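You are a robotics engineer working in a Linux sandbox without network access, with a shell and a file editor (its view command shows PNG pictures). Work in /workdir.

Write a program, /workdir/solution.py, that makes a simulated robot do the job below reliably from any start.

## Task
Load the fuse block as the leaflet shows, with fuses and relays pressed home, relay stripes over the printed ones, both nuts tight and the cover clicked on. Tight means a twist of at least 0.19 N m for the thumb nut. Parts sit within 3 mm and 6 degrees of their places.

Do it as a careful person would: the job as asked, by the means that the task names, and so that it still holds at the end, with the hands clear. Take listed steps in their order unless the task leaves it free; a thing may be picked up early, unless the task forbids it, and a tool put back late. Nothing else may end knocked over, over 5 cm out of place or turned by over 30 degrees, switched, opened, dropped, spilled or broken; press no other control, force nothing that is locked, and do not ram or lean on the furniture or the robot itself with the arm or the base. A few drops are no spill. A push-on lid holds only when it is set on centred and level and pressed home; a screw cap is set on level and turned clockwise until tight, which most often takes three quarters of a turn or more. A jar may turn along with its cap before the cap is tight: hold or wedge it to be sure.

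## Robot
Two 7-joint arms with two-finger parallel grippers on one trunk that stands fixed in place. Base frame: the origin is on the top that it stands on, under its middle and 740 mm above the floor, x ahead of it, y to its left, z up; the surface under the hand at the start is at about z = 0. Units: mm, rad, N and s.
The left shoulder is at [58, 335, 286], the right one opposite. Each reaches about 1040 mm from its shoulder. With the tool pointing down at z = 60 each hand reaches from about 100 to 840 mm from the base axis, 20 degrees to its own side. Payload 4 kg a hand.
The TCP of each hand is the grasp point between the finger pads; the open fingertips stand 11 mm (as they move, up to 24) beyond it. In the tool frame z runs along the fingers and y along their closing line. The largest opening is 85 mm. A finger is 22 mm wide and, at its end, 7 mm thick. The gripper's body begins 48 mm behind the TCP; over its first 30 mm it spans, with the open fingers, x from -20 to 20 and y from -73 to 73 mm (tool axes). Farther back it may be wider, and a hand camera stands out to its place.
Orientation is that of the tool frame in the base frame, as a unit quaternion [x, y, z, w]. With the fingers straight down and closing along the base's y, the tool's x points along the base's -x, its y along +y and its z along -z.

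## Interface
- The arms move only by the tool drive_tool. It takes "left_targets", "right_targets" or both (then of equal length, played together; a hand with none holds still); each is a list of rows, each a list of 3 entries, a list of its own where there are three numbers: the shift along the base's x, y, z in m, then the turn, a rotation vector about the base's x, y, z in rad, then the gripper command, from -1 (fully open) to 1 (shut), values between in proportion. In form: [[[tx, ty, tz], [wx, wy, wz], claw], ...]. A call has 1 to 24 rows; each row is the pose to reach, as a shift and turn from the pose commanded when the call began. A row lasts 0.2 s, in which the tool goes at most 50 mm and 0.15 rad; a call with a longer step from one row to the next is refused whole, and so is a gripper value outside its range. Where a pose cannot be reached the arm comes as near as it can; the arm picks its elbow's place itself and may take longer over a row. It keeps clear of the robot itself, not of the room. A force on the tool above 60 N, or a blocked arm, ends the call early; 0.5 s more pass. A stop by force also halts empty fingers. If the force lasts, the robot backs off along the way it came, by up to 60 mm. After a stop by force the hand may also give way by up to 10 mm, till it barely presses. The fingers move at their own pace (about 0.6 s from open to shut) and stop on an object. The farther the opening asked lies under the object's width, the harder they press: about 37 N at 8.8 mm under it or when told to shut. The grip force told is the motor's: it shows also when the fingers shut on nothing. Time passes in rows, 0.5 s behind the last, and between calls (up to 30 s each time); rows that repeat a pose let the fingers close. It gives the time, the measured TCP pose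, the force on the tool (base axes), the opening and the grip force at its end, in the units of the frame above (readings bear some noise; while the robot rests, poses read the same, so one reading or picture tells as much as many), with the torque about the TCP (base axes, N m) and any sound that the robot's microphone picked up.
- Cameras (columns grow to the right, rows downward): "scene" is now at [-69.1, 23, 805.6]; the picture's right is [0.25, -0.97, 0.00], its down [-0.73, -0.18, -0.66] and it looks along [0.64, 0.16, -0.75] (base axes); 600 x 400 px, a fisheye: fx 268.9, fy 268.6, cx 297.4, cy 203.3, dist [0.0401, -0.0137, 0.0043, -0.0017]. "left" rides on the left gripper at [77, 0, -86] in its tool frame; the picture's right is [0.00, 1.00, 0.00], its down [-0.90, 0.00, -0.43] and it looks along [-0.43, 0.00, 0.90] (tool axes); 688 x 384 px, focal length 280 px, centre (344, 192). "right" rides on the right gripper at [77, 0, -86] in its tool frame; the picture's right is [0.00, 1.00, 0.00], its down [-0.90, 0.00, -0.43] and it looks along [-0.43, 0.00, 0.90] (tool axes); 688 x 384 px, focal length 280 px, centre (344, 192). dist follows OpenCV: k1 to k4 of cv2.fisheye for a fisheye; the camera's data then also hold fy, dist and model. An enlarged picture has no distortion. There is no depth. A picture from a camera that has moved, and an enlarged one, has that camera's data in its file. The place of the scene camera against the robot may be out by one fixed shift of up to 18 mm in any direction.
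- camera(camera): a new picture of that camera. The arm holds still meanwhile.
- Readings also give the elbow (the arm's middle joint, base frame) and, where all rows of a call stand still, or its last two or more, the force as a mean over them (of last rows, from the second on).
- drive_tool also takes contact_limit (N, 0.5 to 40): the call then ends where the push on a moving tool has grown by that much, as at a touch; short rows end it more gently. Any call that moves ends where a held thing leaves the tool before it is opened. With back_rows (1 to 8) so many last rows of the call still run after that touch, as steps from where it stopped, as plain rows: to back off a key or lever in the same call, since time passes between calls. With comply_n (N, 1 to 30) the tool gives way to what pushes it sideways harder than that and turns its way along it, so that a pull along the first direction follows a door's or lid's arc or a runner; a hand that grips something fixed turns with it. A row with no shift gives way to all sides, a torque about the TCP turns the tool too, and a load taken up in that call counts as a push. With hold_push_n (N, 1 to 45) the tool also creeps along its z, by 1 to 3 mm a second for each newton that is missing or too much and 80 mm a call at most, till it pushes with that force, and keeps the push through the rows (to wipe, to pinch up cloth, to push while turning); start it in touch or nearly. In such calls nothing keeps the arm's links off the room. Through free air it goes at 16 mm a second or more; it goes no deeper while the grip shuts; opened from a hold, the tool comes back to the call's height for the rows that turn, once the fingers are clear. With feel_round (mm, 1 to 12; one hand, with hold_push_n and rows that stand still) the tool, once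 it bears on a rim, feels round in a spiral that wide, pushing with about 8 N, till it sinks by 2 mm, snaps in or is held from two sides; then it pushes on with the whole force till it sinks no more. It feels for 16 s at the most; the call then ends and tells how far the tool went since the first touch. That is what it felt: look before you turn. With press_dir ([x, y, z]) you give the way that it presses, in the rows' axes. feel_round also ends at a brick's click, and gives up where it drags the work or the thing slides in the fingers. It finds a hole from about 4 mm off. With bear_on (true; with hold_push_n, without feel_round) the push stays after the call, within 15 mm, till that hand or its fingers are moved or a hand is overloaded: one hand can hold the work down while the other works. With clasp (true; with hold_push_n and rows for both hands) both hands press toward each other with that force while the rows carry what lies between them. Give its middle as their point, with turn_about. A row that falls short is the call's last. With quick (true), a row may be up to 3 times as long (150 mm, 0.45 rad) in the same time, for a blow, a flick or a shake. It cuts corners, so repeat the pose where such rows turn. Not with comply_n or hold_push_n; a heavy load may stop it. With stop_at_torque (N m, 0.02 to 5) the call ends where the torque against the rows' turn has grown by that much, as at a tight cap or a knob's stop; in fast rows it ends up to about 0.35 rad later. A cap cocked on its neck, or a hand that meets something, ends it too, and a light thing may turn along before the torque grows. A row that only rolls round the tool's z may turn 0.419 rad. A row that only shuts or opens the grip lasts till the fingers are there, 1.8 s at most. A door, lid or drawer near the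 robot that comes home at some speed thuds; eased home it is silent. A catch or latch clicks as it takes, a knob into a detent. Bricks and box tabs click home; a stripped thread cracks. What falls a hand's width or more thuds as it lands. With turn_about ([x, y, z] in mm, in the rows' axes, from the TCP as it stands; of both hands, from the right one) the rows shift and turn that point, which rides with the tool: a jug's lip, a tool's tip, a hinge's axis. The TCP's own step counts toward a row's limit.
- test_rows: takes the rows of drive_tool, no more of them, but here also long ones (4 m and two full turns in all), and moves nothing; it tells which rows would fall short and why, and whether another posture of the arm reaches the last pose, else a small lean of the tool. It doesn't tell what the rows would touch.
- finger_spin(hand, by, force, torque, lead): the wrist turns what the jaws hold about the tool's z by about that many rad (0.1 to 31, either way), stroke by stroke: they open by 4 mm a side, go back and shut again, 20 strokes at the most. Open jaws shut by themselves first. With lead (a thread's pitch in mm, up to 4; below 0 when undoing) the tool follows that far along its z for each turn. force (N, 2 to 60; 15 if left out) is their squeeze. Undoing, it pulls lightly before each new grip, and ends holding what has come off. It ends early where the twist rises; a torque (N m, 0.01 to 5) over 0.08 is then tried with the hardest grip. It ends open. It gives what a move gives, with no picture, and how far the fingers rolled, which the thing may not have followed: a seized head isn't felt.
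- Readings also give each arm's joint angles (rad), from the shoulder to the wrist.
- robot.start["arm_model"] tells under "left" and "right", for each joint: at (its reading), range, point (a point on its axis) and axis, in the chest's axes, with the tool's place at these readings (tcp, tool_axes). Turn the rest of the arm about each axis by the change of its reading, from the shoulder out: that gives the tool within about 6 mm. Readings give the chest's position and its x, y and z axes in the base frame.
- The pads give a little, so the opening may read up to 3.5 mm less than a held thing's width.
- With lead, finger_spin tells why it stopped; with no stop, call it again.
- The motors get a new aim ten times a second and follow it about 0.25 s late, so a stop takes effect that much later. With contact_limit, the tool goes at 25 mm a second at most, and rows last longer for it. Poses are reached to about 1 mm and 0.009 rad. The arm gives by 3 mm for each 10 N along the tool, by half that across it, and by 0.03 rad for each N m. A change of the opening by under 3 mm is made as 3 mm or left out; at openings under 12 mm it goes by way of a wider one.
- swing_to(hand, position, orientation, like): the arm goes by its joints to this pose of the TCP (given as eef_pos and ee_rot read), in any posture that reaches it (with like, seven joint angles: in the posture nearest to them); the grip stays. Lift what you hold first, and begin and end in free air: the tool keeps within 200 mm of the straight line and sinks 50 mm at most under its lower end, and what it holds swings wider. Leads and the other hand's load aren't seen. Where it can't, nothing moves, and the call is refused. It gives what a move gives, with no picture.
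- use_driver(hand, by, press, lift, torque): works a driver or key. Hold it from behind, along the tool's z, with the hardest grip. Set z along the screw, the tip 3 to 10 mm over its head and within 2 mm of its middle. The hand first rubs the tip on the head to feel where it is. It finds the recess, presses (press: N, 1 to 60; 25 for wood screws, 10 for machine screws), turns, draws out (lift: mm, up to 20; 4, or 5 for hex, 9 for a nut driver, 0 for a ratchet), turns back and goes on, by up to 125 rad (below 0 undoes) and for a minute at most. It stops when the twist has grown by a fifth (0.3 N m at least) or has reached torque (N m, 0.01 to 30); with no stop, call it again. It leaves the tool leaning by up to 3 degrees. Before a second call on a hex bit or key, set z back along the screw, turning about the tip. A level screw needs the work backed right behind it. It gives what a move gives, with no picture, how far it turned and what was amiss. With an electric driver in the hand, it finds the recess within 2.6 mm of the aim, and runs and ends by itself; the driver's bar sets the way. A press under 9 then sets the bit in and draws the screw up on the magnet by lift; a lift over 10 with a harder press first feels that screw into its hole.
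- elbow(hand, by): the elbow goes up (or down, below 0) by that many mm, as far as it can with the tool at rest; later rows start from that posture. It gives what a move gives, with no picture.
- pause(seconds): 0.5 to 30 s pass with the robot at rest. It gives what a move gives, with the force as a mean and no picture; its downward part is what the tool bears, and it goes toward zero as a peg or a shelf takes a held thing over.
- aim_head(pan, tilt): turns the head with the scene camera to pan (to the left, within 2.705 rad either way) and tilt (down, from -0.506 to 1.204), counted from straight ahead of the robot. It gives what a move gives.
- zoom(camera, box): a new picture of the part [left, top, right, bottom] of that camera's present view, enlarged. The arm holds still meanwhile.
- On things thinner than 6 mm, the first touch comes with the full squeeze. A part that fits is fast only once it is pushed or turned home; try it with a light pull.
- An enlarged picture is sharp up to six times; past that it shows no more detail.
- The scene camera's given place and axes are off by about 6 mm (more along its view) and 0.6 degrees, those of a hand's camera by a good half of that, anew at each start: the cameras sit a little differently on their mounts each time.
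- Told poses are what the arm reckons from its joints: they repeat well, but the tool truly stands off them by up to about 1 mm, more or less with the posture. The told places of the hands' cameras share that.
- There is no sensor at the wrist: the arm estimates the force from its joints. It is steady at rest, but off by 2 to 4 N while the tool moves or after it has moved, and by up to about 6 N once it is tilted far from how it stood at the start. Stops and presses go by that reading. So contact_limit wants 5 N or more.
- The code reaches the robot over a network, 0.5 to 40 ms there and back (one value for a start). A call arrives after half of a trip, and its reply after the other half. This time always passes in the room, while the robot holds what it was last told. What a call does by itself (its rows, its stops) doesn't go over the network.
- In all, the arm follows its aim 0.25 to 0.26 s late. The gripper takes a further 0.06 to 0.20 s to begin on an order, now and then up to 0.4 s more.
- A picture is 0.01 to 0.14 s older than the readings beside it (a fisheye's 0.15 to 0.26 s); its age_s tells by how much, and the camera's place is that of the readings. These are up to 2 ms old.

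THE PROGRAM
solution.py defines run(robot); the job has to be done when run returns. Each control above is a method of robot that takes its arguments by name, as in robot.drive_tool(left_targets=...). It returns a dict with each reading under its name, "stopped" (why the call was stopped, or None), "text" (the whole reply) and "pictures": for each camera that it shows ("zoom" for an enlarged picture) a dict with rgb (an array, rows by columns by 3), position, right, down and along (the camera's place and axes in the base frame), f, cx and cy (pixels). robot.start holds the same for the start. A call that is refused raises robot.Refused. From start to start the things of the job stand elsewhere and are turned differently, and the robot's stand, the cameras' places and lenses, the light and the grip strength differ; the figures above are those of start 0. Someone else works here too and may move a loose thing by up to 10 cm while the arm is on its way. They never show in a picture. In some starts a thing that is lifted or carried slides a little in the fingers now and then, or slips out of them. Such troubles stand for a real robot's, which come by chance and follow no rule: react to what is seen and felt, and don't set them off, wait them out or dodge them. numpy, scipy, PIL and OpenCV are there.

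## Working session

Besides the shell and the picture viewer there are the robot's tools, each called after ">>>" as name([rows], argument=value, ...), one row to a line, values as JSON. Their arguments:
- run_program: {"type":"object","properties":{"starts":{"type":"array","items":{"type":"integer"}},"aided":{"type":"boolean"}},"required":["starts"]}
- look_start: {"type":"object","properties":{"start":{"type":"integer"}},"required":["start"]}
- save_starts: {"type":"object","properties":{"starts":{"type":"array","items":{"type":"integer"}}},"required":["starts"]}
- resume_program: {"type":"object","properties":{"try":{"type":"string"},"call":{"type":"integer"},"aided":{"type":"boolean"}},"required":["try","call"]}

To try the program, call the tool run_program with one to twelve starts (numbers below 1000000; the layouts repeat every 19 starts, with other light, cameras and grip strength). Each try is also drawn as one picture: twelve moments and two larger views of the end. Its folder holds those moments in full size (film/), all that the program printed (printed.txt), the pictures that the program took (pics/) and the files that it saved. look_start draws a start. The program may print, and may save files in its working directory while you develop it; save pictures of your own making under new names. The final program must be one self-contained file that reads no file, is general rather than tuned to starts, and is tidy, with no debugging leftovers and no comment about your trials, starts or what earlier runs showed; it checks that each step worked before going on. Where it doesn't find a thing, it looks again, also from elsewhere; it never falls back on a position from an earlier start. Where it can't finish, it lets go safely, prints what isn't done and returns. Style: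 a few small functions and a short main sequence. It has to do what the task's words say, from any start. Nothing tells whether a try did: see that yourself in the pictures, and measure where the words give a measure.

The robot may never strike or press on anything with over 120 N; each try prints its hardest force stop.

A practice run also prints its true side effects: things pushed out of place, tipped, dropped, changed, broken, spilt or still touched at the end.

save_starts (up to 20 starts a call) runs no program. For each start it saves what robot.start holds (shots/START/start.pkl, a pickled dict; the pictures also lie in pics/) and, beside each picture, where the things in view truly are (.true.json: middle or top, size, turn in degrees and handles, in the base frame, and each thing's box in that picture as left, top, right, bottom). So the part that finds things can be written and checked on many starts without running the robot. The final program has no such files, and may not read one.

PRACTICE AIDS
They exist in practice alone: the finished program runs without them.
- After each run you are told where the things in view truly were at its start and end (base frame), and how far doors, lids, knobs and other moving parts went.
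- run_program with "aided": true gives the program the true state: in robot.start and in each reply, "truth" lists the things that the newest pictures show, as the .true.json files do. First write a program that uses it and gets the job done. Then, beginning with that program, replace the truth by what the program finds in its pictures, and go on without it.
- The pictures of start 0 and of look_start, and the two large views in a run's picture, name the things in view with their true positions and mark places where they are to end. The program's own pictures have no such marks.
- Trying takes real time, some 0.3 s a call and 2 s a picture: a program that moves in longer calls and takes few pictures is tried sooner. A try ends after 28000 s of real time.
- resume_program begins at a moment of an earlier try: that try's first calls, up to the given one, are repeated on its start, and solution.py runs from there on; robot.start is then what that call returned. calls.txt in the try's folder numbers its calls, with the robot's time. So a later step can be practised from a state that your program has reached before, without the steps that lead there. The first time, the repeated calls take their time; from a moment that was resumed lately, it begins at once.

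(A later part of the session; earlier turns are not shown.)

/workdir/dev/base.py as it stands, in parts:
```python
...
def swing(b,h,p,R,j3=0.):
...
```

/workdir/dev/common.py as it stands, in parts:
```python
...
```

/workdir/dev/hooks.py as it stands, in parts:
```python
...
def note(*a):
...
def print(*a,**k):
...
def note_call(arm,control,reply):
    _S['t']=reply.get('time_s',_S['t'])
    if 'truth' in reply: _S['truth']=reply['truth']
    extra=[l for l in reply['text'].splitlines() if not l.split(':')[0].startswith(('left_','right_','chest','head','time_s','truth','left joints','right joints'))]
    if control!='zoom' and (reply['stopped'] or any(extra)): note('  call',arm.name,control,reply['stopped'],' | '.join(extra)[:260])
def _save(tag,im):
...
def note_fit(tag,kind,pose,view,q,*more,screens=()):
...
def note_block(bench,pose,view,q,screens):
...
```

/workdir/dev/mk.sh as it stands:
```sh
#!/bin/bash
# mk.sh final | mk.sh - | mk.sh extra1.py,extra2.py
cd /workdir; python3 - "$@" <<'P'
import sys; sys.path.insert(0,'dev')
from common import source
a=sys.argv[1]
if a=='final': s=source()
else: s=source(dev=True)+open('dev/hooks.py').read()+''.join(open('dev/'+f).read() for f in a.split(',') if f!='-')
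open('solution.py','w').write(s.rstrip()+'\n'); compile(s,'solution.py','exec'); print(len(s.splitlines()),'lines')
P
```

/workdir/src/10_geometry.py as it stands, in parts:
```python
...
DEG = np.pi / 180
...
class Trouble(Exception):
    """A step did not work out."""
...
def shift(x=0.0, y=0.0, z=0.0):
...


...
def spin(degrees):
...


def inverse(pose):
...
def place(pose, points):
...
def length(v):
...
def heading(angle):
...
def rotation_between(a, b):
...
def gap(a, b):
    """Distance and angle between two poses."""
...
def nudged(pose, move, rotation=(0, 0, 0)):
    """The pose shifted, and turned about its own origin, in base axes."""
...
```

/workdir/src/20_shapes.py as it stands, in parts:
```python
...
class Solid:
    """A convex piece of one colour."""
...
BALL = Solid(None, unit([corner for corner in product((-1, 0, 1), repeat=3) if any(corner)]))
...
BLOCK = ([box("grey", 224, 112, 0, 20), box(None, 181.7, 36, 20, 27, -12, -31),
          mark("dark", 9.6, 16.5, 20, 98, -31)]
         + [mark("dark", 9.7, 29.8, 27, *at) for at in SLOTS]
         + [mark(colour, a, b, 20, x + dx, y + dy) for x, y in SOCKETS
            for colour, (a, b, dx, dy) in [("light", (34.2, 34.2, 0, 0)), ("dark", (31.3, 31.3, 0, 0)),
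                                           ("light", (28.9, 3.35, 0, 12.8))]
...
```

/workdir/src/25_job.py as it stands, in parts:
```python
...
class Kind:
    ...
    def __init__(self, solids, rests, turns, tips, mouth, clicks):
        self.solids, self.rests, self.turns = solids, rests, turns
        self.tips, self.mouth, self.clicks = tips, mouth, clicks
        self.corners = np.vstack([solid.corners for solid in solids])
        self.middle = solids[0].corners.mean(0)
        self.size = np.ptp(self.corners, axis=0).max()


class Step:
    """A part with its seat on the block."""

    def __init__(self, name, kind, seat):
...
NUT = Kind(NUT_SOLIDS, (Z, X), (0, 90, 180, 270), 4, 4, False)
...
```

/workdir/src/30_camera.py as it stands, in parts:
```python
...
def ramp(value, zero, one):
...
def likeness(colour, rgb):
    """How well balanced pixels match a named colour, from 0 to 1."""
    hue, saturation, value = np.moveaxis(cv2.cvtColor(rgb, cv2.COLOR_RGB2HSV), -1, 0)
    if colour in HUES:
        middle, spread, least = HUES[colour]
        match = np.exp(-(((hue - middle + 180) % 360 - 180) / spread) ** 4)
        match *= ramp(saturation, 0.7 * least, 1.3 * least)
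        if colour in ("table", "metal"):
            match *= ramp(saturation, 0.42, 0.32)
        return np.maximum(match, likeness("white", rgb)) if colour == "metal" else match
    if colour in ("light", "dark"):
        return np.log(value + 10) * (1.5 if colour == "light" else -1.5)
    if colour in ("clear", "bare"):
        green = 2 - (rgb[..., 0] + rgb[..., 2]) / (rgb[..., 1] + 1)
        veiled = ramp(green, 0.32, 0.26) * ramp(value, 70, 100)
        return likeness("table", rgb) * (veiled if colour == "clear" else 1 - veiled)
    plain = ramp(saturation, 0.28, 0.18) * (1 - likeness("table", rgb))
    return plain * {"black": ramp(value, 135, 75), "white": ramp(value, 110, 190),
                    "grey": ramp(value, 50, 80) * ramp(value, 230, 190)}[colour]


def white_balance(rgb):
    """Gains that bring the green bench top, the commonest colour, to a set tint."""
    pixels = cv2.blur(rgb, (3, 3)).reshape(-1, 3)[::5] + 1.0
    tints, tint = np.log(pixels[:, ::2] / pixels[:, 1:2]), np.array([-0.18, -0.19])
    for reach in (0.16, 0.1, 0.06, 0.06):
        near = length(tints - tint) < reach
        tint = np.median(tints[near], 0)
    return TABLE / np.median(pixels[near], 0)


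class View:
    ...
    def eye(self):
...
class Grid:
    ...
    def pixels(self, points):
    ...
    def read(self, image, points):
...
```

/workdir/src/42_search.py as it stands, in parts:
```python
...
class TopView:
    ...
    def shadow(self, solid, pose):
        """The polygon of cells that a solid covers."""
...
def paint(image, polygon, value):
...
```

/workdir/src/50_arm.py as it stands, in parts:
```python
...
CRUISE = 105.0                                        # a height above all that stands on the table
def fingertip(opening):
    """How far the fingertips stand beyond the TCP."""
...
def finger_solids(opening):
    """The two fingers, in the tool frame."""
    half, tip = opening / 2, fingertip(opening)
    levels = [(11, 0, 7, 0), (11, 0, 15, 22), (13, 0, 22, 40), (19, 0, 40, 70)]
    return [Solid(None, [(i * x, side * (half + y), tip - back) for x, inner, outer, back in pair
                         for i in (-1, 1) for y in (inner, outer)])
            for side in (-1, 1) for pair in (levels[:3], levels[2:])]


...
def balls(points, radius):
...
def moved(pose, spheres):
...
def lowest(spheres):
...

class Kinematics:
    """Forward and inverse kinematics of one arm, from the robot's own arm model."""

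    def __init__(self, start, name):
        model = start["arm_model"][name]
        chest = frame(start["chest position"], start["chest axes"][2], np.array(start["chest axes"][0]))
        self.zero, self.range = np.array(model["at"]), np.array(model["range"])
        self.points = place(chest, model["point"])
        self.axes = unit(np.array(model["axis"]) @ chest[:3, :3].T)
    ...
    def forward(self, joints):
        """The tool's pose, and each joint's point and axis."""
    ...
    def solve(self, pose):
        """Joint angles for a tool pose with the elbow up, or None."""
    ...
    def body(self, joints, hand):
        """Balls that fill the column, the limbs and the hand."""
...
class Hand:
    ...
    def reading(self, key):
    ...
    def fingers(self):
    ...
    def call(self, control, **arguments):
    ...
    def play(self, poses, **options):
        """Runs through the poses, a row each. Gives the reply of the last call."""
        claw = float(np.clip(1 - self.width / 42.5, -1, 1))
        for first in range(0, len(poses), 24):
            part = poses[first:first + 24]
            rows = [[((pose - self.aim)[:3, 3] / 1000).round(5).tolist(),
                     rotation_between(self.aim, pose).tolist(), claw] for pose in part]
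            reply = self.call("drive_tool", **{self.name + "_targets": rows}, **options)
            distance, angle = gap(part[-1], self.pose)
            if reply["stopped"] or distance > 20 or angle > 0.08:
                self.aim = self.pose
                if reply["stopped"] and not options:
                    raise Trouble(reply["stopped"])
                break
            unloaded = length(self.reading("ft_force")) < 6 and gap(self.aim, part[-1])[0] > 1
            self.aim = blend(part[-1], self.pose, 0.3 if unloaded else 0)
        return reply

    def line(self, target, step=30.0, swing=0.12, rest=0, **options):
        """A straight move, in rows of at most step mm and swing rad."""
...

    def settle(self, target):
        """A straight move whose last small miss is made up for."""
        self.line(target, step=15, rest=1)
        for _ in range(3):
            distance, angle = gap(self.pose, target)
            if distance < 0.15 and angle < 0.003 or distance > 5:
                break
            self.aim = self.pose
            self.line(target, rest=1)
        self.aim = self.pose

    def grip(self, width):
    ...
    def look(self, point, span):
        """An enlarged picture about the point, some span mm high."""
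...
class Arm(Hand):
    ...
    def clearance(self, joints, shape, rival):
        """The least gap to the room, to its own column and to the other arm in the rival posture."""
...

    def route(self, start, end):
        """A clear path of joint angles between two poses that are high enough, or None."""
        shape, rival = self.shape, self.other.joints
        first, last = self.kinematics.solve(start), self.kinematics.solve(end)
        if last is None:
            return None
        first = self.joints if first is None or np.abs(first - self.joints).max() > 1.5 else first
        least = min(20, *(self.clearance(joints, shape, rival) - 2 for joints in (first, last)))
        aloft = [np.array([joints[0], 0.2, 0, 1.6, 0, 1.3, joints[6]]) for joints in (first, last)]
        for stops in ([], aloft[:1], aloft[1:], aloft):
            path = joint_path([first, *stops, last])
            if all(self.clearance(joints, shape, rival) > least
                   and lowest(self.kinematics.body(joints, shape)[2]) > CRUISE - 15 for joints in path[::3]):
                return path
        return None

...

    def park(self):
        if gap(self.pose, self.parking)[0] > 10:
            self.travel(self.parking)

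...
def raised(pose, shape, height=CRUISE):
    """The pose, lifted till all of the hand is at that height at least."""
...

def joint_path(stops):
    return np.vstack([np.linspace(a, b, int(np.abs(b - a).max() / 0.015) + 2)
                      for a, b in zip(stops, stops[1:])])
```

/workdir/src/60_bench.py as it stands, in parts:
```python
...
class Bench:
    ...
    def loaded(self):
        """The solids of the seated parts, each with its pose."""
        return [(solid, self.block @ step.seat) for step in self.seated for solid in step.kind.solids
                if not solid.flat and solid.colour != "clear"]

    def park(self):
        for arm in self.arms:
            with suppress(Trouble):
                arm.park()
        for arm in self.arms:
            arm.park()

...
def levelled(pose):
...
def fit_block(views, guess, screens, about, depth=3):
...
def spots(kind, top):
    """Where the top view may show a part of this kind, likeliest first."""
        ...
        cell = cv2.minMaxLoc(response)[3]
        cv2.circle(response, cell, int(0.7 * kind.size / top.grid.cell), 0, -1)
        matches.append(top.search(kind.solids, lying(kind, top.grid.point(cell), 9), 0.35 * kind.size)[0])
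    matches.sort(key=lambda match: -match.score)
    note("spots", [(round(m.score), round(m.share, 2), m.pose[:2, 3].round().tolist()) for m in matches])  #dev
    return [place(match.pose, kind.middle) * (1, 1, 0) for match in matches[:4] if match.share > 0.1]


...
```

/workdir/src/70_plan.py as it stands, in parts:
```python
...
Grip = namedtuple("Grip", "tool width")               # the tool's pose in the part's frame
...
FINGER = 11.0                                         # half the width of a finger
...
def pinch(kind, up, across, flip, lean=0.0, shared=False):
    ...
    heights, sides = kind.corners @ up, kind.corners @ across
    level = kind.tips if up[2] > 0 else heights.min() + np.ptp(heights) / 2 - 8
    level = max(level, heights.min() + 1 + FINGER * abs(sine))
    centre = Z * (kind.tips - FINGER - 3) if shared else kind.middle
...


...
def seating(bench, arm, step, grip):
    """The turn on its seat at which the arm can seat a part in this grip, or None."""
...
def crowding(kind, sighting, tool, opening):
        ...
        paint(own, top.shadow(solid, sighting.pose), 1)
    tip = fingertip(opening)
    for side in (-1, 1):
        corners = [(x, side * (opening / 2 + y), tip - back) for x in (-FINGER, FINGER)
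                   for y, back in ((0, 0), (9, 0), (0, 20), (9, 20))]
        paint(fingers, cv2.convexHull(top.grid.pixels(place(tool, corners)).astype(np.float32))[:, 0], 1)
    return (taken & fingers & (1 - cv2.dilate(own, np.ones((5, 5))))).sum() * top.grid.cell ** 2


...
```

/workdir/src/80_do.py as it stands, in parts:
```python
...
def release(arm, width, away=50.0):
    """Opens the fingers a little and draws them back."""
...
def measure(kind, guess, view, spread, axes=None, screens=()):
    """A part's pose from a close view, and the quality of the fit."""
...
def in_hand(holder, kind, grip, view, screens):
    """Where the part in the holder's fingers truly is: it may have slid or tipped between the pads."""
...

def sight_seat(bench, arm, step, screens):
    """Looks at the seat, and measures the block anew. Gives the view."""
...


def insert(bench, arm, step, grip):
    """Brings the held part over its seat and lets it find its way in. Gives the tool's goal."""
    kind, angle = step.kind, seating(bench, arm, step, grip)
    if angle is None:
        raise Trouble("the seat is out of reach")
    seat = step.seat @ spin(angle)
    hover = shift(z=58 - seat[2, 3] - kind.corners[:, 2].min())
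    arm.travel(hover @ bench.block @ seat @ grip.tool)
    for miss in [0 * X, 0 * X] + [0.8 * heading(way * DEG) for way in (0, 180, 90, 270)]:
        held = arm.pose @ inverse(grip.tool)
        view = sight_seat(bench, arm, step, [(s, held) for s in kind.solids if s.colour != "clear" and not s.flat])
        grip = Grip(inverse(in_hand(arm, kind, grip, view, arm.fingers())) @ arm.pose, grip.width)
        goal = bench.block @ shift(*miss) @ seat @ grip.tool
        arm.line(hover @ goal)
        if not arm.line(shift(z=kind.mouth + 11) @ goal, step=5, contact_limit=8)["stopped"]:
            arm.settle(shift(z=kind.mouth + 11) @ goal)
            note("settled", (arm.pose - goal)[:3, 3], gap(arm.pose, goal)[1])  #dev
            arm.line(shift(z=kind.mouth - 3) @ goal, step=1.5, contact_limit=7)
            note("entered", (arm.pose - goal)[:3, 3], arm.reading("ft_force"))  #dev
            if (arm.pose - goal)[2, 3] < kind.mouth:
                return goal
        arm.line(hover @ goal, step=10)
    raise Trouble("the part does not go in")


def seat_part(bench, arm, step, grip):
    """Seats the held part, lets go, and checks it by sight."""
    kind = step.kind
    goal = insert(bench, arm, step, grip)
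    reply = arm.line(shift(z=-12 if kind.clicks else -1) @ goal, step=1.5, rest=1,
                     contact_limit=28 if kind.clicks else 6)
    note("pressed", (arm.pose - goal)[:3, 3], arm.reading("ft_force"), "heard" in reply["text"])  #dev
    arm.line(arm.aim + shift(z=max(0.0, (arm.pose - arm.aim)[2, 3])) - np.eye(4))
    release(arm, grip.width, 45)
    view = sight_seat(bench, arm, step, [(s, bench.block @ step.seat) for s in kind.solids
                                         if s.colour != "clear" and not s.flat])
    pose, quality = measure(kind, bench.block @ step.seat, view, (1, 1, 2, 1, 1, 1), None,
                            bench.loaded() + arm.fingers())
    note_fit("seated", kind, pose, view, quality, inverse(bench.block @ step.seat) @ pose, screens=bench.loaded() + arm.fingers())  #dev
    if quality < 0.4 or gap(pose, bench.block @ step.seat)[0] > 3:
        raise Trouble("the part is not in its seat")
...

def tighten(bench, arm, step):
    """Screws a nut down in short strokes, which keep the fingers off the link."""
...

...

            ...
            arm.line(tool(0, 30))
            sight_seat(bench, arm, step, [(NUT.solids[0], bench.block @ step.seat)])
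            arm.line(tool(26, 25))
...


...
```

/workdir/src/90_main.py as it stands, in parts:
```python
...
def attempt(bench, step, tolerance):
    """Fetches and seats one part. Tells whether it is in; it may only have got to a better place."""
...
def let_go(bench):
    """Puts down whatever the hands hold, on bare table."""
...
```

View /workdir/pics/m.png

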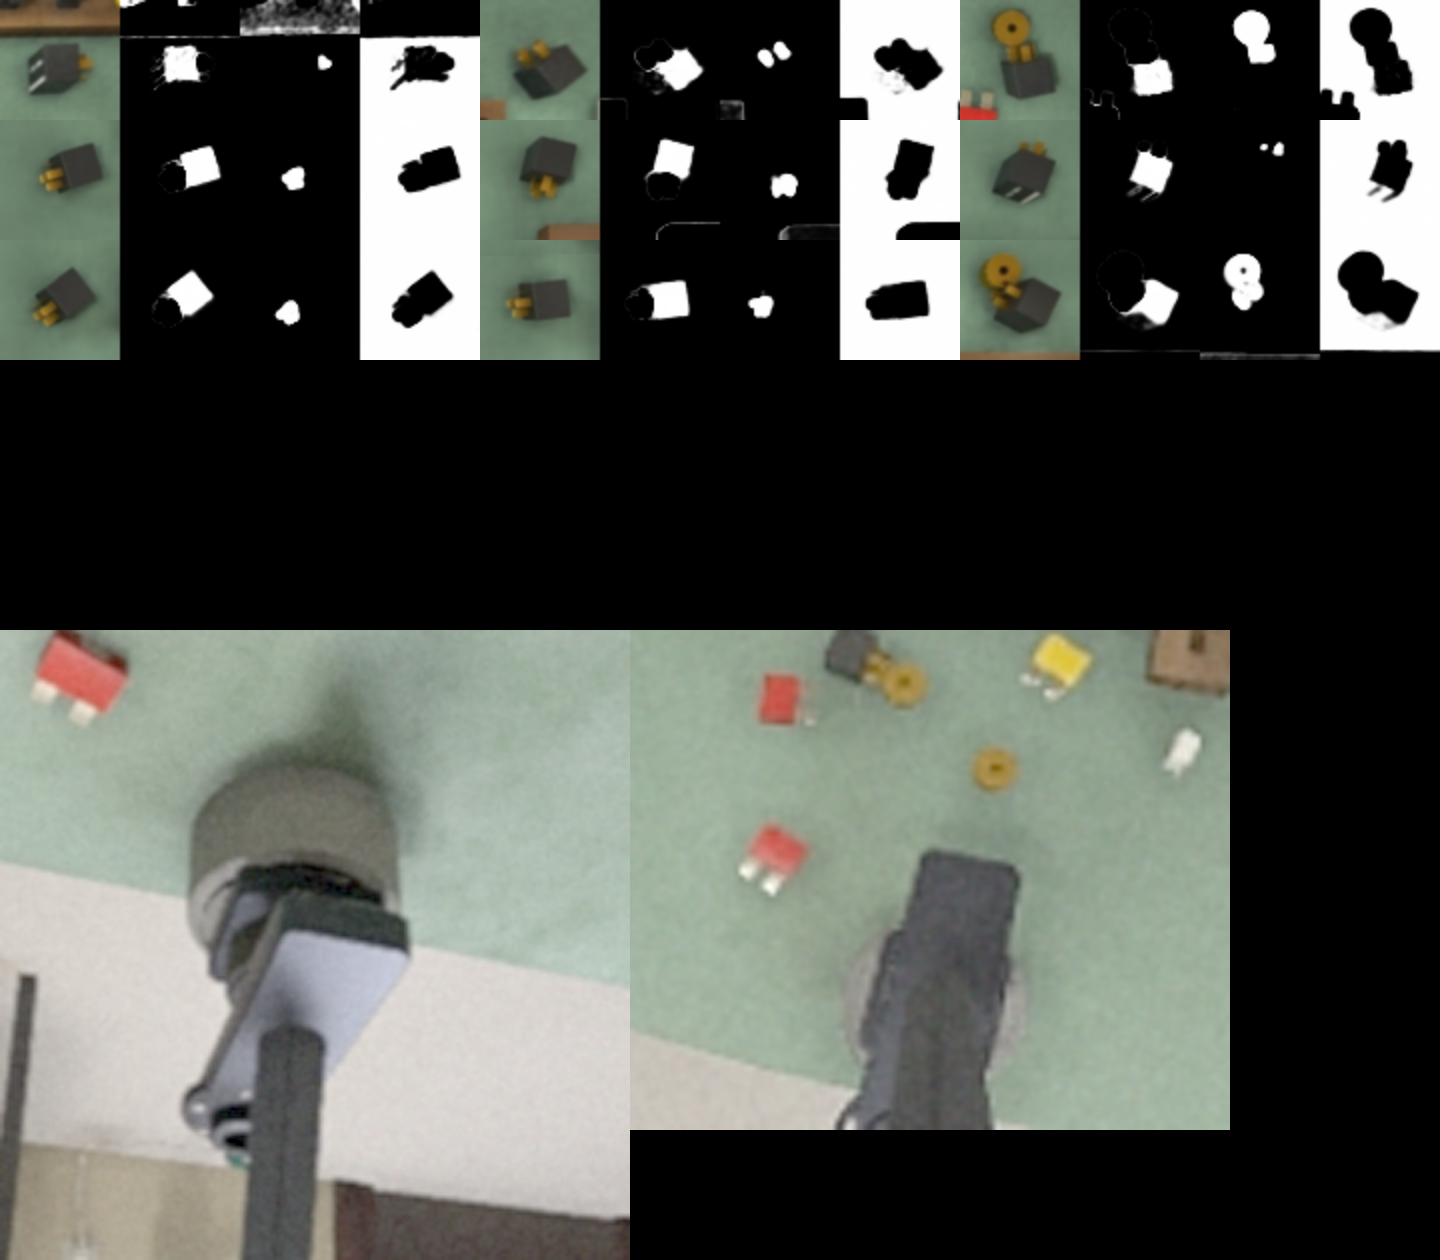

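```bash
cd /workdir; cat > dev/ed.py <<'E'
def sub(f,a,b):
    import glob
    f=glob.glob('/workdir/src/%s*'%f)[0] if '/' not in f else '/workdir/'+f
    s=open(f).read(); assert s.count(a)==1,(f,a,s.count(a)); open(f,'w').write(s.replace(a,b))
def between(f,a,b,new):
    import glob
    f=glob.glob('/workdir/src/%s*'%f)[0] if '/' not in f else '/workdir/'+f
    s=open(f).read(); assert s.count(a)==1,(f,a,s.count(a)); i=s.index(a); j=s.index(b,i+1) if b else len(s); open(f,'w').write(s[:i]+new+s[j:])
E
PYTHONPATH=dev python3 - <<'E'
from ed import *
between('30','    if colour in ("clear", "bare"):','def white_balance','''    if colour in ("clear", "bare"):
        green = 2 - (rgb[..., 0] + rgb[..., 2]) / (rgb[..., 1] + 1)
        veiled = ramp(green, 0.32, 0.26) * ramp(value, 70, 100)
        return likeness("table", rgb) * (veiled if colour == "clear" else 1 - veiled) * ramp(value, 40, 60)
    plain = ramp(saturation, 0.28, 0.18) * (1 - likeness("table", rgb))
    if colour == "black":
        return np.maximum(plain * ramp(value, 135, 75), ramp(value, 90, 65) * ramp(saturation, 0.45, 0.3))
    return plain * (ramp(value, 110, 190) if colour == "white" else ramp(value, 30, 60))


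''')
between('50','MAST = ','class Kinematics','''MAST_FOOT = np.array([(0, 0, 20, 52), (0, 0, 65, 42), (50, 0, 103, 31), (10, 0, 100, 34), (-40, 0, 100, 34)])
MAST = np.vstack([MAST_FOOT, balls(np.linspace((0, 0, 120), (-90, 0, 720), 20), 25), (-80, 0, 790, 100)])


''')
sub('50','''    levels = [(11, 0, 7, 0), (11, 0, 15, 22), (13, 0, 22, 40), (19, 0, 40, 70)]
    return [Solid(None, [(i * x, side * (half + y), tip - back) for x, inner, outer, back in pair
                         for i in (-1, 1) for y in (inner, outer)])
            for side in (-1, 1) for pair in (levels[:3], levels[2:])]
''','''    levels = [(11, 7, 0), (11, 15, 12), (13, 22, 40), (19, 40, 70)]
    return [Solid(None, [(i * x, side * (half + y), tip - back) for x, outer, back in part
                         for i in (-1, 1) for y in (1.5, outer)])
            for side in (-1, 1) for part in (levels[:3], levels[2:])]
''')
between('50','    def route(self','    def park(self','''    def route(self, goal):
        """Joint angles that lead from here to the goal's, high over the table and clear of all."""
        shape, ends = self.shape, (self.joints, goal)
        least = min(20, *(self.clearance(joints, shape, self.other.joints) - 2 for joints in ends))
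        higher = [joints + (0, -0.2, 0, 0, 0, 0.2, 0) for joints in ends]
        aloft = [np.array([joints[0], 0.2, 0, 1.6, 0, 1.3, joints[6]]) for joints in ends]
        for between in ([], higher[:1], higher[1:], higher, aloft[:1], aloft[1:], aloft):
            stops = [self.joints, *between, goal]
            if all(self.clearance(joints, shape, self.other.joints) > least
                   and lowest(self.kinematics.body(joints, shape)[2]) > CRUISE - 15
                   for joints in joint_path(stops, 0.05)):
                return joint_path(stops, np.array([1, 1, 1.5, 1, 1.5, 1.5, 7]))
        raise Trouble("no clear way")

    def travel(self, pose):
        """Goes to the pose: straight up, on by the joints, and straight down."""
        goal = self.kinematics.solve(raised(pose, self.shape))
        if goal is None:
            raise Trouble("out of reach")
        if lowest(moved(self.pose, self.shape)) < CRUISE - 8:
            self.line(raised(self.aim, self.shape), step=20)
        for joints in self.route(goal):
            self.swing(self.kinematics.forward(joints)[0], joints)
        self.line(pose)
        if gap(self.pose, pose)[0] > 6:
            raise Trouble("the arm fell short")

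''')
sub('50','''    def settle(self, target):
        """A straight move whose last small miss is made up for."""
        self.line(target, step=15, rest=1)
        for _ in range(3):
            distance, angle = gap(self.pose, target)
            if distance < 0.15 and angle < 0.003 or distance > 5:
                break
            self.aim = self.pose
            self.line(target, rest=1)
        self.aim = self.pose
''','''    def swing(self, pose, joints):
        reply = self.call("swing_to", hand=self.name, position=pose[:3, 3].tolist(), like=joints.tolist(),
                          orientation=Rotation.from_matrix(pose[:3, :3]).as_quat().tolist())
        self.aim = self.pose if reply["stopped"] or gap(pose, self.pose)[0] > 3 else pose
        if reply["stopped"]:
            raise Trouble(reply["stopped"])

    def sink(self, goal, heights, limit):
        """Comes down on the goal step by step, steering by the readings, till it clicks or bears the limit."""
        slack = self.reading("ft_force")[2]
        for height in heights:
            target = shift(z=height) @ goal
            for _ in range(4):
                reply = self.play([target], contact_limit=40)
                miss = (self.pose - goal)[:3, 3] * (1, 1, 0)
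                note("   sink", float(height), (self.pose - goal)[:3, 3], self.reading("ft_force"), np.degrees(rotation_between(goal, self.pose)))  #dev
                if "snap" in reply["text"] or "click" in reply["text"]:
                    return True
                if reply["stopped"] or self.reading("ft_force")[2] - slack > limit:
                    return False
                self.aim = nudged(self.aim, 0.5 * miss.clip(-0.8, 0.8), 0.4 * rotation_between(goal, self.pose))
                if length(miss) < 0.45:
                    break
        return False
''')
sub('50','''            unloaded = length(self.reading("ft_force")) < 6 and gap(self.aim, part[-1])[0] > 1
''','''            unloaded = length(self.reading("ft_force")) < 6 and gap(self.aim, part[-1])[0] > 12
''')
between('50','def joint_path',None,'''def joint_path(stops, step):
    """Postures along the stops, without the first, at most a step apart."""
    return np.vstack([np.linspace(a, b, int(np.abs((b - a) / step).max()) + 2)[1:]
                      for a, b in zip(stops, stops[1:])])


''')
sub('60','''        for arm in self.arms:
            for *centre, radius in np.vstack(arm.kinematics.body(arm.joints, arm.shape)[:2]):
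                if centre[2] < top.eye[2] - 3 * radius:
                    paint(blank, top.shadow(BALL, shift(*centre) @ np.diag([radius] * 3 + [1])), 1)
''','''        limbs = [part for arm in self.arms for part in arm.kinematics.body(arm.joints, arm.shape)[:2]]
        for *centre, radius in np.vstack([MAST_FOOT, *limbs]):
            if centre[2] < top.eye[2] - 3 * radius:
                paint(blank, top.shadow(BALL, shift(*centre) @ np.diag([radius] * 3 + [1])), 1)
''')
sub('60','''        cv2.circle(response, cell, int(0.7 * kind.size / top.grid.cell), 0, -1)''','''        cv2.circle(response, cell, int(0.8 * kind.size / top.grid.cell), 0, -1)''')
sub('60','''[(round(m.score), round(m.share, 2), m.pose[:2, 3].round().tolist()) for m in matches])''','''*["%d/%.2f@%d,%d" % (m.score, m.share, *m.pose[:2, 3]) for m in matches[:6]])''')
sub('70','''    level = kind.tips if up[2] > 0 else heights.min() + np.ptp(heights) / 2 - 8
''','''    level = kind.tips if up[2] > 0 else (kind.solids[0].corners @ up).max() - 14
''')
between('70','    tip = fingertip(opening)','    return (taken','''    for side in (-1, 1):
        corners = place(tool, [(x, side * (opening / 2 + y), fingertip(opening) - back)
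                               for x in (-FINGER, FINGER) for y, back in ((0, 0), (8, 0), (0, 12), (14, 12))])
        corners = corners[corners[:, 2] < corners[:, 2].min() + 11] if corners[:, 2].min() > 12 else corners
        paint(fingers, cv2.convexHull(top.grid.pixels(corners).astype(np.float32))[:, 0], 1)
''')
between('80','def insert(','def tighten(','''def insert(bench, arm, step, grip):
    """Brings the held part over its seat, and lowers and presses it home."""
    kind, angle = step.kind, seating(bench, arm, step, grip)
    if angle is None:
        raise Trouble("the seat is out of reach")
    seat = step.seat @ spin(angle)
    hover = shift(z=58 - seat[2, 3] - kind.corners[:, 2].min())
    arm.travel(hover @ bench.block @ seat @ grip.tool)
    for miss in [0 * X, 0 * X] + [0.8 * heading(way * DEG) for way in (0, 180, 90, 270)]:
        view = sight_seat(bench, arm, step, arm.pose @ inverse(grip.tool))
        grip = Grip(inverse(in_hand(arm, kind, grip, view, arm.fingers())) @ arm.pose, grip.width)
        goal = bench.block @ shift(*miss) @ seat @ grip.tool
        arm.line(hover @ goal)
        arm.line(shift(z=kind.mouth + 11) @ goal, step=5, contact_limit=8)
        arm.sink(goal, np.linspace(kind.mouth + 9, kind.mouth - 3, 4), 7)
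        if (arm.pose - goal)[2, 3] < kind.mouth:
            clicked = arm.sink(goal, np.arange(kind.mouth - 4, -16 if kind.clicks else -3, -2),
                               30 if kind.clicks else 6)
            height = (arm.pose - goal)[2, 3]
            note("pressed", clicked, height)  #dev
            arm.line(shift(z=height) @ goal)
            if clicked or height < 1.8:
                return
        arm.line(shift(z=kind.mouth + 11) @ goal, step=4)
        arm.line(hover @ goal)
    raise Trouble("the part does not go in")


def seat_part(bench, arm, step, grip):
    """Seats the held part, lets go, and checks it by sight."""
    insert(bench, arm, step, grip)
    release(arm, grip.width, 45)
    view = sight_seat(bench, arm, step, bench.block @ step.seat)
    screens = bench.loaded() + arm.fingers() + [(solid, bench.block) for solid in BLOCK[:2]]
    pose, quality = measure(step.kind, bench.block @ step.seat, view, (0.1, 0.1, 2, 0.1, 0.1, 0.1), None, screens)
    note_fit("seated", step.kind, pose, view, quality, inverse(bench.block @ step.seat) @ pose, screens=screens)  #dev
    if quality < 0.4 or gap(pose, bench.block @ step.seat)[0] > 3:
        raise Trouble("the part is not in its seat")
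    if step.kind is NUT:
        tighten(bench, arm, step)


''')
between('80','def sight_seat(','def insert(','''def sight_seat(bench, arm, step, part):
    """Looks at the seat, with the step's part at that pose, and measures the block anew. Gives the view."""
    point, screens = step.seat[:3, 3], bench.loaded() + arm.fingers() + step.kind.screens(part)
    view = arm.look(place(bench.block @ step.seat, step.kind.middle), 90 + step.kind.size)
    pose, quality = fit_block([view], bench.block, screens, point)
    note_block(bench, pose, view, quality, screens)  #dev
    if quality < 0.45:
        raise Trouble("the block is no longer there")
    bench.block = shift(*place(pose, point) - place(levelled(pose), point)) @ levelled(pose)
    return view


''')
sub('80','sight_seat(bench, arm, step, [(NUT.solids[0], bench.block @ step.seat)])','sight_seat(bench, arm, step, bench.block @ step.seat)')
sub('25','''        self.size = np.ptp(self.corners, axis=0).max()
''','''        self.size = np.ptp(self.corners, axis=0).max()

    def screens(self, pose):
        """Its solids that hide what lies behind them, each with the pose."""
        return [(solid, pose) for solid in self.solids if not solid.flat and solid.colour != "clear"]
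''')
between('60','        return [(solid, self.block @ step.seat)','    def park(','''        return [each for step in self.seated for each in step.kind.screens(self.block @ step.seat)]

''')
sub('dev/hooks.py',"""note('  call',arm.name,control,reply['stopped'],' | '.join(extra)[:260])""","""note('  call',arm.name,control,' | '.join(extra).replace('the force on the tool changed by as much as was asked; the commanded pose now lies on the row\\'s line, as far along as the tool got','CONTACT')[:260])""")
E
cat > dev/y1.py <<'E'
def complete(bench,stage):
    for step in stage:
        for _ in range(3):
            try:
                if attempt(bench,step,15): bench.seated.append(step); break
            except Trouble as t: print(step.name,t); let_go(bench)
    return True
E
dev/mk.sh y1.py
```

```text
1467 lines
```

>>> run_program(starts=[0])

```text
start 0: the program ran to its end; ended at 3186 s after 2281 calls; force stops 3, the hardest at 64 N; side effects: none; picture: runs/024_start0/film.png
truly, at the start (base frame, mm): fuse block middle [329.0, 52.0, 23.0], turned 91.0 degrees; main fuse link middle [446.0, -267.0, 8.0], turned 30.0 degrees; fuse puller middle [177.0, -112.0, 19.0], turned 72.0 degrees; yellow fuse middle [222.0, -29.0, 5.0], turned 156.0 degrees; red fuse middle [65.0, 109.0, 5.0], turned 162.0 degrees; green fuse middle [186.0, 418.0, 5.0], turned -39.0 degrees; blue fuse middle [389.0, 447.0, 5.0], turned 63.0 degrees; yellow fuse middle [463.0, 266.0, 5.0], turned -34.0 degrees; orange fuse middle [407.0, 65.0, 5.0], turned 13.0 degrees; green fuse middle [438.0, 171.0, 5.0], turned -6.0 degrees; red fuse middle [163.0, 125.0, 5.0], turned -83.0 degrees; blue fuse middle [126.0, 280.0, 5.0], turned 42.0 degrees; relay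 middle [289.0, -298.0, 14.0], turned -2.0 degrees; relay middle [480.0, -164.0, 14.0], turned -128.0 degrees; relay middle [199.0, 91.0, 14.0], turned -101.0 degrees; thumb nut middle [149.0, -5.0, 7.0], turned 159.0 degrees
truly, at the end (base frame, mm): fuse block middle [320.0, 47.0, 23.0], turned 88.0 degrees; main fuse link middle [293.0, 115.0, 35.0], turned 88.0 degrees; fuse puller middle [177.0, -112.0, 19.0], turned 72.0 degrees; yellow fuse middle [351.0, 33.0, 32.0], turned 88.0 degrees; red fuse middle [353.0, 93.0, 27.0], turned 88.0 degrees; green fuse middle [203.0, 396.0, 5.0], turned -43.0 degrees; blue fuse middle [348.0, 8.0, 37.0], turned -92.0 degrees; yellow fuse middle [347.0, -47.0, 27.0], turned -92.0 degrees; orange fuse middle [351.0, 53.0, 27.0], turned -92.0 degrees; green fuse middle [349.0, -7.0, 27.0], turned -92.0 degrees; red fuse middle [348.0, -27.0, 27.0], turned 88.0 degrees; blue fuse middle [126.0, 280.0, 5.0], turned 42.0 degrees; relay middle [289.0, -298.0, 14.0], turned -2.0 degrees; relay middle [305.0, -191.0, 19.0], turned 75.0 degrees; relay middle [199.0, 133.0, 19.0], turned 88.0 degrees; thumb nut middle [292.0, 90.0, 37.0], turned 129.0 degrees
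red fuse 2 the fingers came down on something
blue fuse 4 it found no way there; nothing moved
blue fuse 4 the part is not in its seat
blue fuse 4 no such part is within reach
yellow fuse 5 the part is not in its seat
yellow fuse 5 no such part is within reach
yellow fuse 5 no such part is within reach
green fuse 7 the fingers missed the part
green fuse 7 the fingers missed the part
green fuse 7 the fingers missed the part
blue fuse 9 no such part is within reach
blue fuse 9 no such part is within reach
blue fuse 9 no such part is within reach
relay 1 the part does not go in
relay 1 stopped (right hand): the held thing left the tool; the commanded pose is now the measured one
relay 1 the fingers came down on something
relay 2 the part does not go in
relay 2 the fingers came down on something
relay 3 the fingers came down on something
relay 3 the fingers came down on something
relay 3 the fingers came down on something
fuse puller stopped (left hand): the force on the tool passed its limit at 60 N (the readings are from after the stop); the commanded pose is now the measured one
fuse puller stopped (left hand): the force on the tool passed its limit at 62 N (the readings are from after the stop); the commanded pose is now the measured one
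fuse puller stopped (left hand): the force on the tool passed its limit at 64 N (the readings are from after the stop); the commanded pose is now the measured one
cover the part does not go in
cover the part is no longer there
cover the part is no longer there
Not done: blue fuse 4, yellow fuse 5, green fuse 7, blue fuse 9, relay 1, relay 2, relay 3, fuse puller, cover
```

```bash
cd /workdir; grep -n "" runs/024_start0/log.txt | awk -F: '$1<135' | cut -d: -f2- | cut -c1-170
```

```text
[8|11] survey d001 [335.3  57.    0.    0.    0.   90.7] cpu 2.82
[12|19] calibration view left 0.94
[15|27] calibration view left 0.89
[18|33] calibration view left 0.94
[21|36] calibration view left 0.96
[28|59] calibration view right 0.97
[31|66] calibration view right 0.95
[34|74] calibration view right 0.93
[37|77] calibration view right 0.95
[40|83] calibrated [array([328.93,  50.03,   0.  ]), array([329.59,  51.66,   0.  ])] [-6.08 -6.12  7.19]
[42|83] survey d002 [329.4  50.9   0.    0.    0.   90.8] cpu 5.4
[42|83] spots 442/0.59@469,263 426/0.57@468,263 378/0.55@217,-27 348/0.51@216,-27 224/0.41@459,-376 206/0.43@362,-428
[45|88] examine d003 q 0.93 at [458.8 267.6   4.6] up [1. 0. 0.] 484.09 0.8356462
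[45|88] PLAN yellow fuse 1 left w 30.0 m 6 z [ 0. -0. -1.] landing None
[48|95] pick d004 q 0.79 at [458.6 267.4   4.9] up [1. 0. 0.]
[58|118] in hand d005 q 0.7 at [500.  359.6 136.7] up [0. 0. 1.] [-3.3 -0.6  1.2 -1.   2.8  0.4]
[68|141] block d006 q 0.97 [0.7 1.2 0.2 0.  0.3 0.6]
[68|141] in hand d007 q 0.56 at [361.4 -41.2  83.4] up [0. 0. 1.] [ 0.9 -0.1  1.5  0.3 -3.7  0. ]
[71|145]    sink 19.0 [ 0.09 -0.07 19.65] [ 1.2 -0.6 -0.2] [0.09 0.06 0.03]
[72|146]    sink 15.0 [ 0.39  0.23 14.95] [ 1.4 -0.1  0.4] [0.09 0.06 0.03]
[73|146]    sink 11.0 [ 0.39  0.13 11.65] [ 0.9 -0.9  1.8] [0.09 0.06 0.03]
[74|147]    sink 7.0 [ 0.29  0.13 11.65] [-0.8 -2.1  8.9] [ 0.01 -0.03  0.03]
[77|149] block d008 q 0.99 [ 0.5 -0.3 -0.8 -0.   0.4 -0. ]
[77|149] in hand d009 q 0.65 at [361.2 -38.9  83.5] up [0. 0. 1.] [-0.1 -0.4  0.2 -0.1 -0.5  0.3]
[80|153]    sink 19.0 [-0.53  0.09 19.26] [ 2.  -1.   0.3] [-0.24 -0.17 -0.16]
[81|153]    sink 19.0 [ 0.57 -0.11 19.16] [ 2.2 -0.7  0.4] [-0.24 -0.01 -0.15]
[82|154]    sink 19.0 [ 0.37 -0.31 18.96] [ 2.5 -1.4  0.1] [ 0.25 -0.01 -0.15]
[83|155]    sink 19.0 [-0.83 -0.21 18.96] [ 2.6 -1.5  0.4] [ 0.33 -0.09 -0.16]
[84|155]    sink 15.0 [ 0.77 -0.21 14.46] [ 2.8 -1.6  0.5] [-0.08 -0.03  0.25]
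[85|156]    sink 15.0 [-0.03 -0.01 14.76] [ 3.1 -1.6  0.1] [-0.08 -0.03  0.25]
[86|157]    sink 11.0 [-0.33  0.09 11.96] [ 1.9 -2.2  3.4] [-0.16 -0.11  0.25]
[87|158]    sink 7.0 [-0.43  0.19 11.86] [-0.3 -2.9 11.4] [-0.08 -0.17 -0.24]
[90|160] block d010 q 0.99 [-0.7  0.6 -0.6  0.   0.2 -0. ]
[90|160] in hand d011 q 0.73 at [362.1 -38.9  82.8] up [0. 0. 1.] [ 0.   0.2 -0.2  0.4  0.   0. ]
[93|163]    sink 19.0 [-0.15  0.23 19.62] [ 1.8  0.  -0.5] [ 0.02 -0.03 -0.28]
[94|164]    sink 15.0 [ 0.15  0.23 14.62] [ 1.4 -0.3  0.3] [ 0.03 -0.05  0.2 ]
[95|164]    sink 11.0 [ 0.05  0.23 12.42] [ 1.5 -0.4  2. ] [ 0.03 -0.05  0.36]
[96|165]    sink 7.0 [-0.05  0.33 12.32] [-0.6 -2.3 11.3] [-0.13 -0.21  0.2 ]
[99|167] block d012 q 0.99 [-0.  -0.2 -0.4 -0.   0.2  0. ]
[99|167] in hand d013 q 0.78 at [361.4 -38.3  82.5] up [0. 0. 1.] [-0.2  0.2  0.2  0.4  0.   0.2]
[102|171]    sink 19.0 [ 0.16  0.   19.24] [ 0.9 -0.8  0. ] [0.21 0.33 0.15]
[103|172]    sink 15.0 [-0.14  0.2  14.74] [ 0.9 -0.3  1.2] [0.12 0.25 0.14]
[104|172]    sink 11.0 [-0.24  0.4  10.94] [0.5 1.  0.7] [ 0.04  0.03 -0.35]
[105|173]    sink 11.0 [-0.24  0.3  11.04] [0.1 2.  0.9] [ 0.12 -0.05 -0.35]
[106|174]    sink 7.0 [0.16 0.3  9.04] [-0.3  2.   4.8] [-0.04 -0.07  0.13]
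[107|174]    sink 6.0 [0.26 0.3  8.54] [-0.9  1.9  6.2] [-0.12  0.01  0.14]
[108|175]    sink 4.0 [0.16 0.5  6.34] [-0.5  1.9  5.8] [-0.12  0.01  0.14]
[109|176]    sink 4.0 [0.06 0.3  6.34] [0.  1.6 5.5] [ 0.12 -0.06 -0.19]
[110|177]    sink 2.0 [0.06 0.3  5.94] [-0.9  1.   9.6] [ 0.2   0.02 -0.19]
[111|177]    sink 0.0 [0.16 0.5  4.84] [-1.6  1.2 12.5] [-0.12  0.01  0.14]
[112|178]    sink 0.0 [0.16 0.4  4.84] [-1.5  1.4 12.4] [-0.12  0.01  0.14]
[113|179]    sink -2.0 [0.16 0.4  4.44] [-2.7  1.8 15.5] [-0.04 -0.07  0.13]
[114|180]    sink -4.0 [0.06 0.4  4.34] [-3.3  1.3 18.5] [ 0.05 -0.15  0.13]
[115|180]    sink -6.0 [-0.24  0.3   4.24] [-4.5  0.3 22.5] [ 0.05 -0.32  0.12]
[116|181]    sink -8.0 [-0.44  0.4   3.94] [-5.4 -0.7 27.1] [-0.12 -0.31  0.04]
[117|182]    sink -8.0 [-0.34  0.4   3.84] [-5.2 -0.6 27.2] [ 0.12 -0.23 -0.12]
[118|182]    sink -8.0 [-0.44  0.3   3.74] [-5.4  0.7 26.9] [ 0.21 -0.15 -0.03]
[119|183]    sink -8.0 [-0.34  0.4   3.74] [-5.7  0.8 26.7] [ 0.29 -0.07  0.13]
[120|184]    sink -10.0 [-0.24  0.5   3.44] [-6.7  0.8 28.7] [ 0.04  0.18 -0.1 ]
[121|184]    sink -10.0 [-0.24  0.5   3.44] [-6.9  0.4 28.8] [ 0.04  0.18 -0.1 ]
[122|185]    sink -10.0 [-0.24  0.5   3.44] [-7.2  1.8 28.8] [ 0.04  0.18 -0.02]
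[123|186]    sink -10.0 [-0.24  0.4   3.44] [-7.1  1.8 28.9] [ 0.04  0.18 -0.02]
[124|187]    sink -12.0 [-0.34  0.5   3.14] [-8.2  1.2 33.2] [ 0.13 -0.07  0.13]
[125|187]   call right drive_tool heard: snap
[125|187]    sink -12.0 [-0.44  0.5  -1.16] [-6.7  6.6 20.7] [0.05 0.01 0.14]
[125|187] pressed True -1.16
[129|190] block d014 q 0.97 [-4.8 -0.3 -0.9  0.1  0.3  0. ]
[129|190] seated d015 q 0.83 at [361.8 -44.1  32.4] up [0. 0. 1.] [ 0.  -0.1 -0.5  0.   0.   0. ]
[135|197] survey d016 [330.2  46.5   0.    0.    0.   90.9] cpu 9.27
[135|197] spots 353/0.53@163,117 301/0.46@60,109 -134/-0.26@237,-485
[139|205] examine d017 q 0.88 at [163.3 130.7   4.6] up [1. 0. 0.] 425.73 0.7659714
[139|205] PLAN red fuse 2 right w 30.0 m 6 z [ 0. -0. -1.] landing None
[142|221] pick d018 q 0.64 at [163.7 131.    4.4] up [1. 0. 0.]
[144|224]   call right drive_tool stopped in row 6 (right hand): CONTACT
[144|224] PRINT red fuse 2 the fingers came down on something
[153|242] survey d019 [330.1  46.5   0.    0.    0.   90.8] cpu 10.58
[153|242] spots 350/0.53@163,117 299/0.45@60,109 -132/-0.25@237,-485
[157|249] examine d020 q 0.89 at [163.1 130.7   4.6] up [1. 0. 0.] 427.8 0.7710937
[157|249] PLAN red fuse 2 right w 30.0 m 6 z [ 0. -0. -1.] landing None
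[160|256] pick d021 q 0.73 at [162.8 131.3   4.5] up [1. 0. 0.]
[173|282] in hand d022 q 0.8 at [ 196.  -194.1  138.4] up [1. 0. 0.] [ 0.9 -0.2  0.3 -0.2 -0.7  0.3]
[184|304] block d023 q 0.91 [-0.5  0.6 -0.1  0.3  0.1  0.3]
[184|304] in hand d024 q 0.76 at [363.  -27.3  79.6] up [0. 0. 1.] [-1.7 -0.6 -1.9  0.6 -0.5  0.2]
[187|307]    sink 19.0 [ 0.24  0.58 19.74] [ 0.4 -1.9  0. ] [ 0.16  0.15 -0.19]
[188|308]    sink 19.0 [-0.36 -0.02 19.14] [ 0.9 -1.1 -0.1] [-0.09 -0.09  0.29]
[189|308]    sink 15.0 [-0.46 -0.22 14.74] [ 0.1 -0.9 -0.6] [-0.09 -0.09  0.29]
[190|309]    sink 15.0 [ 0.84 -0.42 15.24] [ 0.  -0.8  0. ] [-0.16 -0.17 -0.19]
[191|310]    sink 15.0 [ 0.04 -0.22 15.14] [ 0.2 -0.7  0.5] [-0.08 -0.09 -0.19]
[192|310]    sink 11.0 [-0.56  0.48 11.04] [ 0.9 -0.5  0.2] [-0.09 -0.09  0.29]
[193|311]    sink 11.0 [-0.46  0.48 11.44] [ 0.9 -0.5  0.2] [-0.09 -0.09  0.29]
[194|312]    sink 11.0 [ 0.54 -0.42 11.34] [-0.1 -0.4 -0.1] [-0.09  0.23 -0.19]
[195|313]    sink 11.0 [ 0.64 -0.52 11.44] [ 0.  -0.5  0.4] [-0.09  0.23 -0.19]
[196|313]    sink 7.0 [-0.16  0.38  8.04] [0.3 0.2 2.3] [-0.01  0.15 -0.03]
[197|314]    sink 6.0 [-0.16  0.38  7.74] [0.2 0.3 3.9] [-0.    0.15 -0.19]
[198|315]    sink 4.0 [-0.06  0.28  5.14] [ 0.2 -0.5  2.2] [ 0.16 -0.17 -0.03]
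[199|315]    sink 2.0 [0.04 0.18 4.64] [-0.1  1.9  6.5] [ 0.4  -0.09  0.05]
[200|316]    sink 0.0 [-0.06  0.38  4.04] [-0.2  2.4  8. ] [ 0.08 -0.09  0.13]
[201|317]    sink -2.0 [0.14 0.38 3.54] [-0.9  3.1 11. ] [ 0.08 -0.09  0.13]
[202|318]    sink -4.0 [0.34 0.38 2.44] [-0.1  3.4 13.9] [ 0.16 -0.17  0.13]
[203|318]    sink -4.0 [0.34 0.28 2.44] [-0.1  3.4 13.8] [ 0.08 -0.25  0.13]
[204|319]   call left drive_tool heard: snap
[204|319]    sink -6.0 [ 0.34  0.28 -0.86] [0.5 3.5 9. ] [ 0.08 -0.25  0.13]
[204|319] pressed True -0.86
[208|322] block d025 q 0.94 [-1.1  0.5 -0.2  0.3 -0.2 -0.5]
[208|322] seated d026 q 0.69 at [361.  -26.8  35. ] up [0. 0. 1.] [ 0.   0.   2.4 -0.   0.   0. ]
[214|329] survey d027 [329.7  45.7   0.    0.    0.   90.4] cpu 12.65
[214|329] spots 426/0.60@442,170 288/0.41@189,413
[217|334] examine d028 q 0.9 at [432.  169.4   4.6] up [1. 0. 0.] 466.88 0.83594984
[217|334] PLAN green fuse 3 left w 30.0 m 6 z [ 0.  0. -1.] landing None
[220|343] pick d029 q 0.72 at [431.6 169.6   4.4] up [1. 0. 0.]
[230|364] in hand d030 q 0.61 at [500.3 362.4 136.4] up [0. 0. 1.] [-1.5 -0.8 -1.3 -0.2  3.2  0.5]
[240|388] block d031 q 0.99 [1.1 0.9 0.3 0.  0.3 0.6]
[240|388] in hand d032 q 0.76 at [361.4  -5.   84.4] up [0. 0. 1.] [-0.2  0.1  3.1 -0.8 -3.8  0.4]
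[243|392]    sink 19.0 [ 0.37 -0.08 18.55] [ 1.8 -0.4  0.6] [-0.16  0.16  0.2 ]
[244|392]    sink 15.0 [-0.03 -0.28 15.45] [ 1.9 -1.2  0.2] [-0.16  0.16  0.2 ]
[245|393]    sink 11.0 [ 0.07 -0.28 11.25] [ 3.  -0.4  1.2] [ 0.09 -0.23 -0.22]
[246|394]    sink 7.0 [-0.13 -0.18  8.45] [ 1.2 -1.3  4.9] [ 0.01 -0.14 -0.3 ]
[247|395]    sink 6.0 [-0.13 -0.08  8.05] [ 1.5 -2.7  5.4] [-0.15 -0.15 -0.3 ]
[248|395]    sink 4.0 [0.37 0.02 5.55] [ 1.9 -2.3  5.2] [-0.15 -0.15 -0.3 ]
[249|396]    sink 2.0 [ 0.37 -0.28  5.35] [ 0.8 -2.8  8. ] [ 0.17 -0.16  0.11]
[250|397]    sink 2.0 [ 0.67 -0.18  5.05] [ 2.8 -2.9  7.3] [ 0.09  0.26 -0.12]
[251|398]    sink 2.0 [0.57 0.02 5.05] [ 2.  -2.6  8. ] [-0.15  0.    0.11]
[252|398]    sink 2.0 [ 0.57 -0.08  5.05] [ 2.2 -2.2  7.8] [0.01 0.   0.11]
[253|399]    sink 0.0 [ 0.07 -0.08  4.35] [ 2.8 -3.4 10.8] [0.01 0.   0.11]
[254|400]    sink -2.0 [ 0.27 -0.28  3.65] [ 1.5 -3.7 13.2] [-0.07  0.08  0.11]
[255|400]    sink -4.0 [ 0.07 -0.18  3.05] [ 1.4 -4.6 15. ] [ 0.25 -0.23 -0.06]
[256|401]   call right drive_tool heard: snap
[256|401]    sink -6.0 [-0.23 -0.28 -0.75] [ 1.  -4.  11.4] [ 0.33  0.01 -0.05]
[256|401] pressed True -0.75
[260|404] block d033 q 0.98 [-0.2  0.1 -0.7 -0.   0.3  0. ]
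[260|404] seated d034 q 0.78 at [360.5  -4.7  33.3] up [0. 0. 1.] [ 0.  0. -0. -0.  0. -0.]
[266|411] survey d035 [329.4  45.9   0.    0.    0.   90.4] cpu 14.93
[266|411] spots 488/0.67@392,451 423/0.58@392,454 380/0.57@122,274
[269|417] examine d036 q 0.9 at [386.7 440.    4.6] up [1. 0. 0.] 488.72 0.8601996
```

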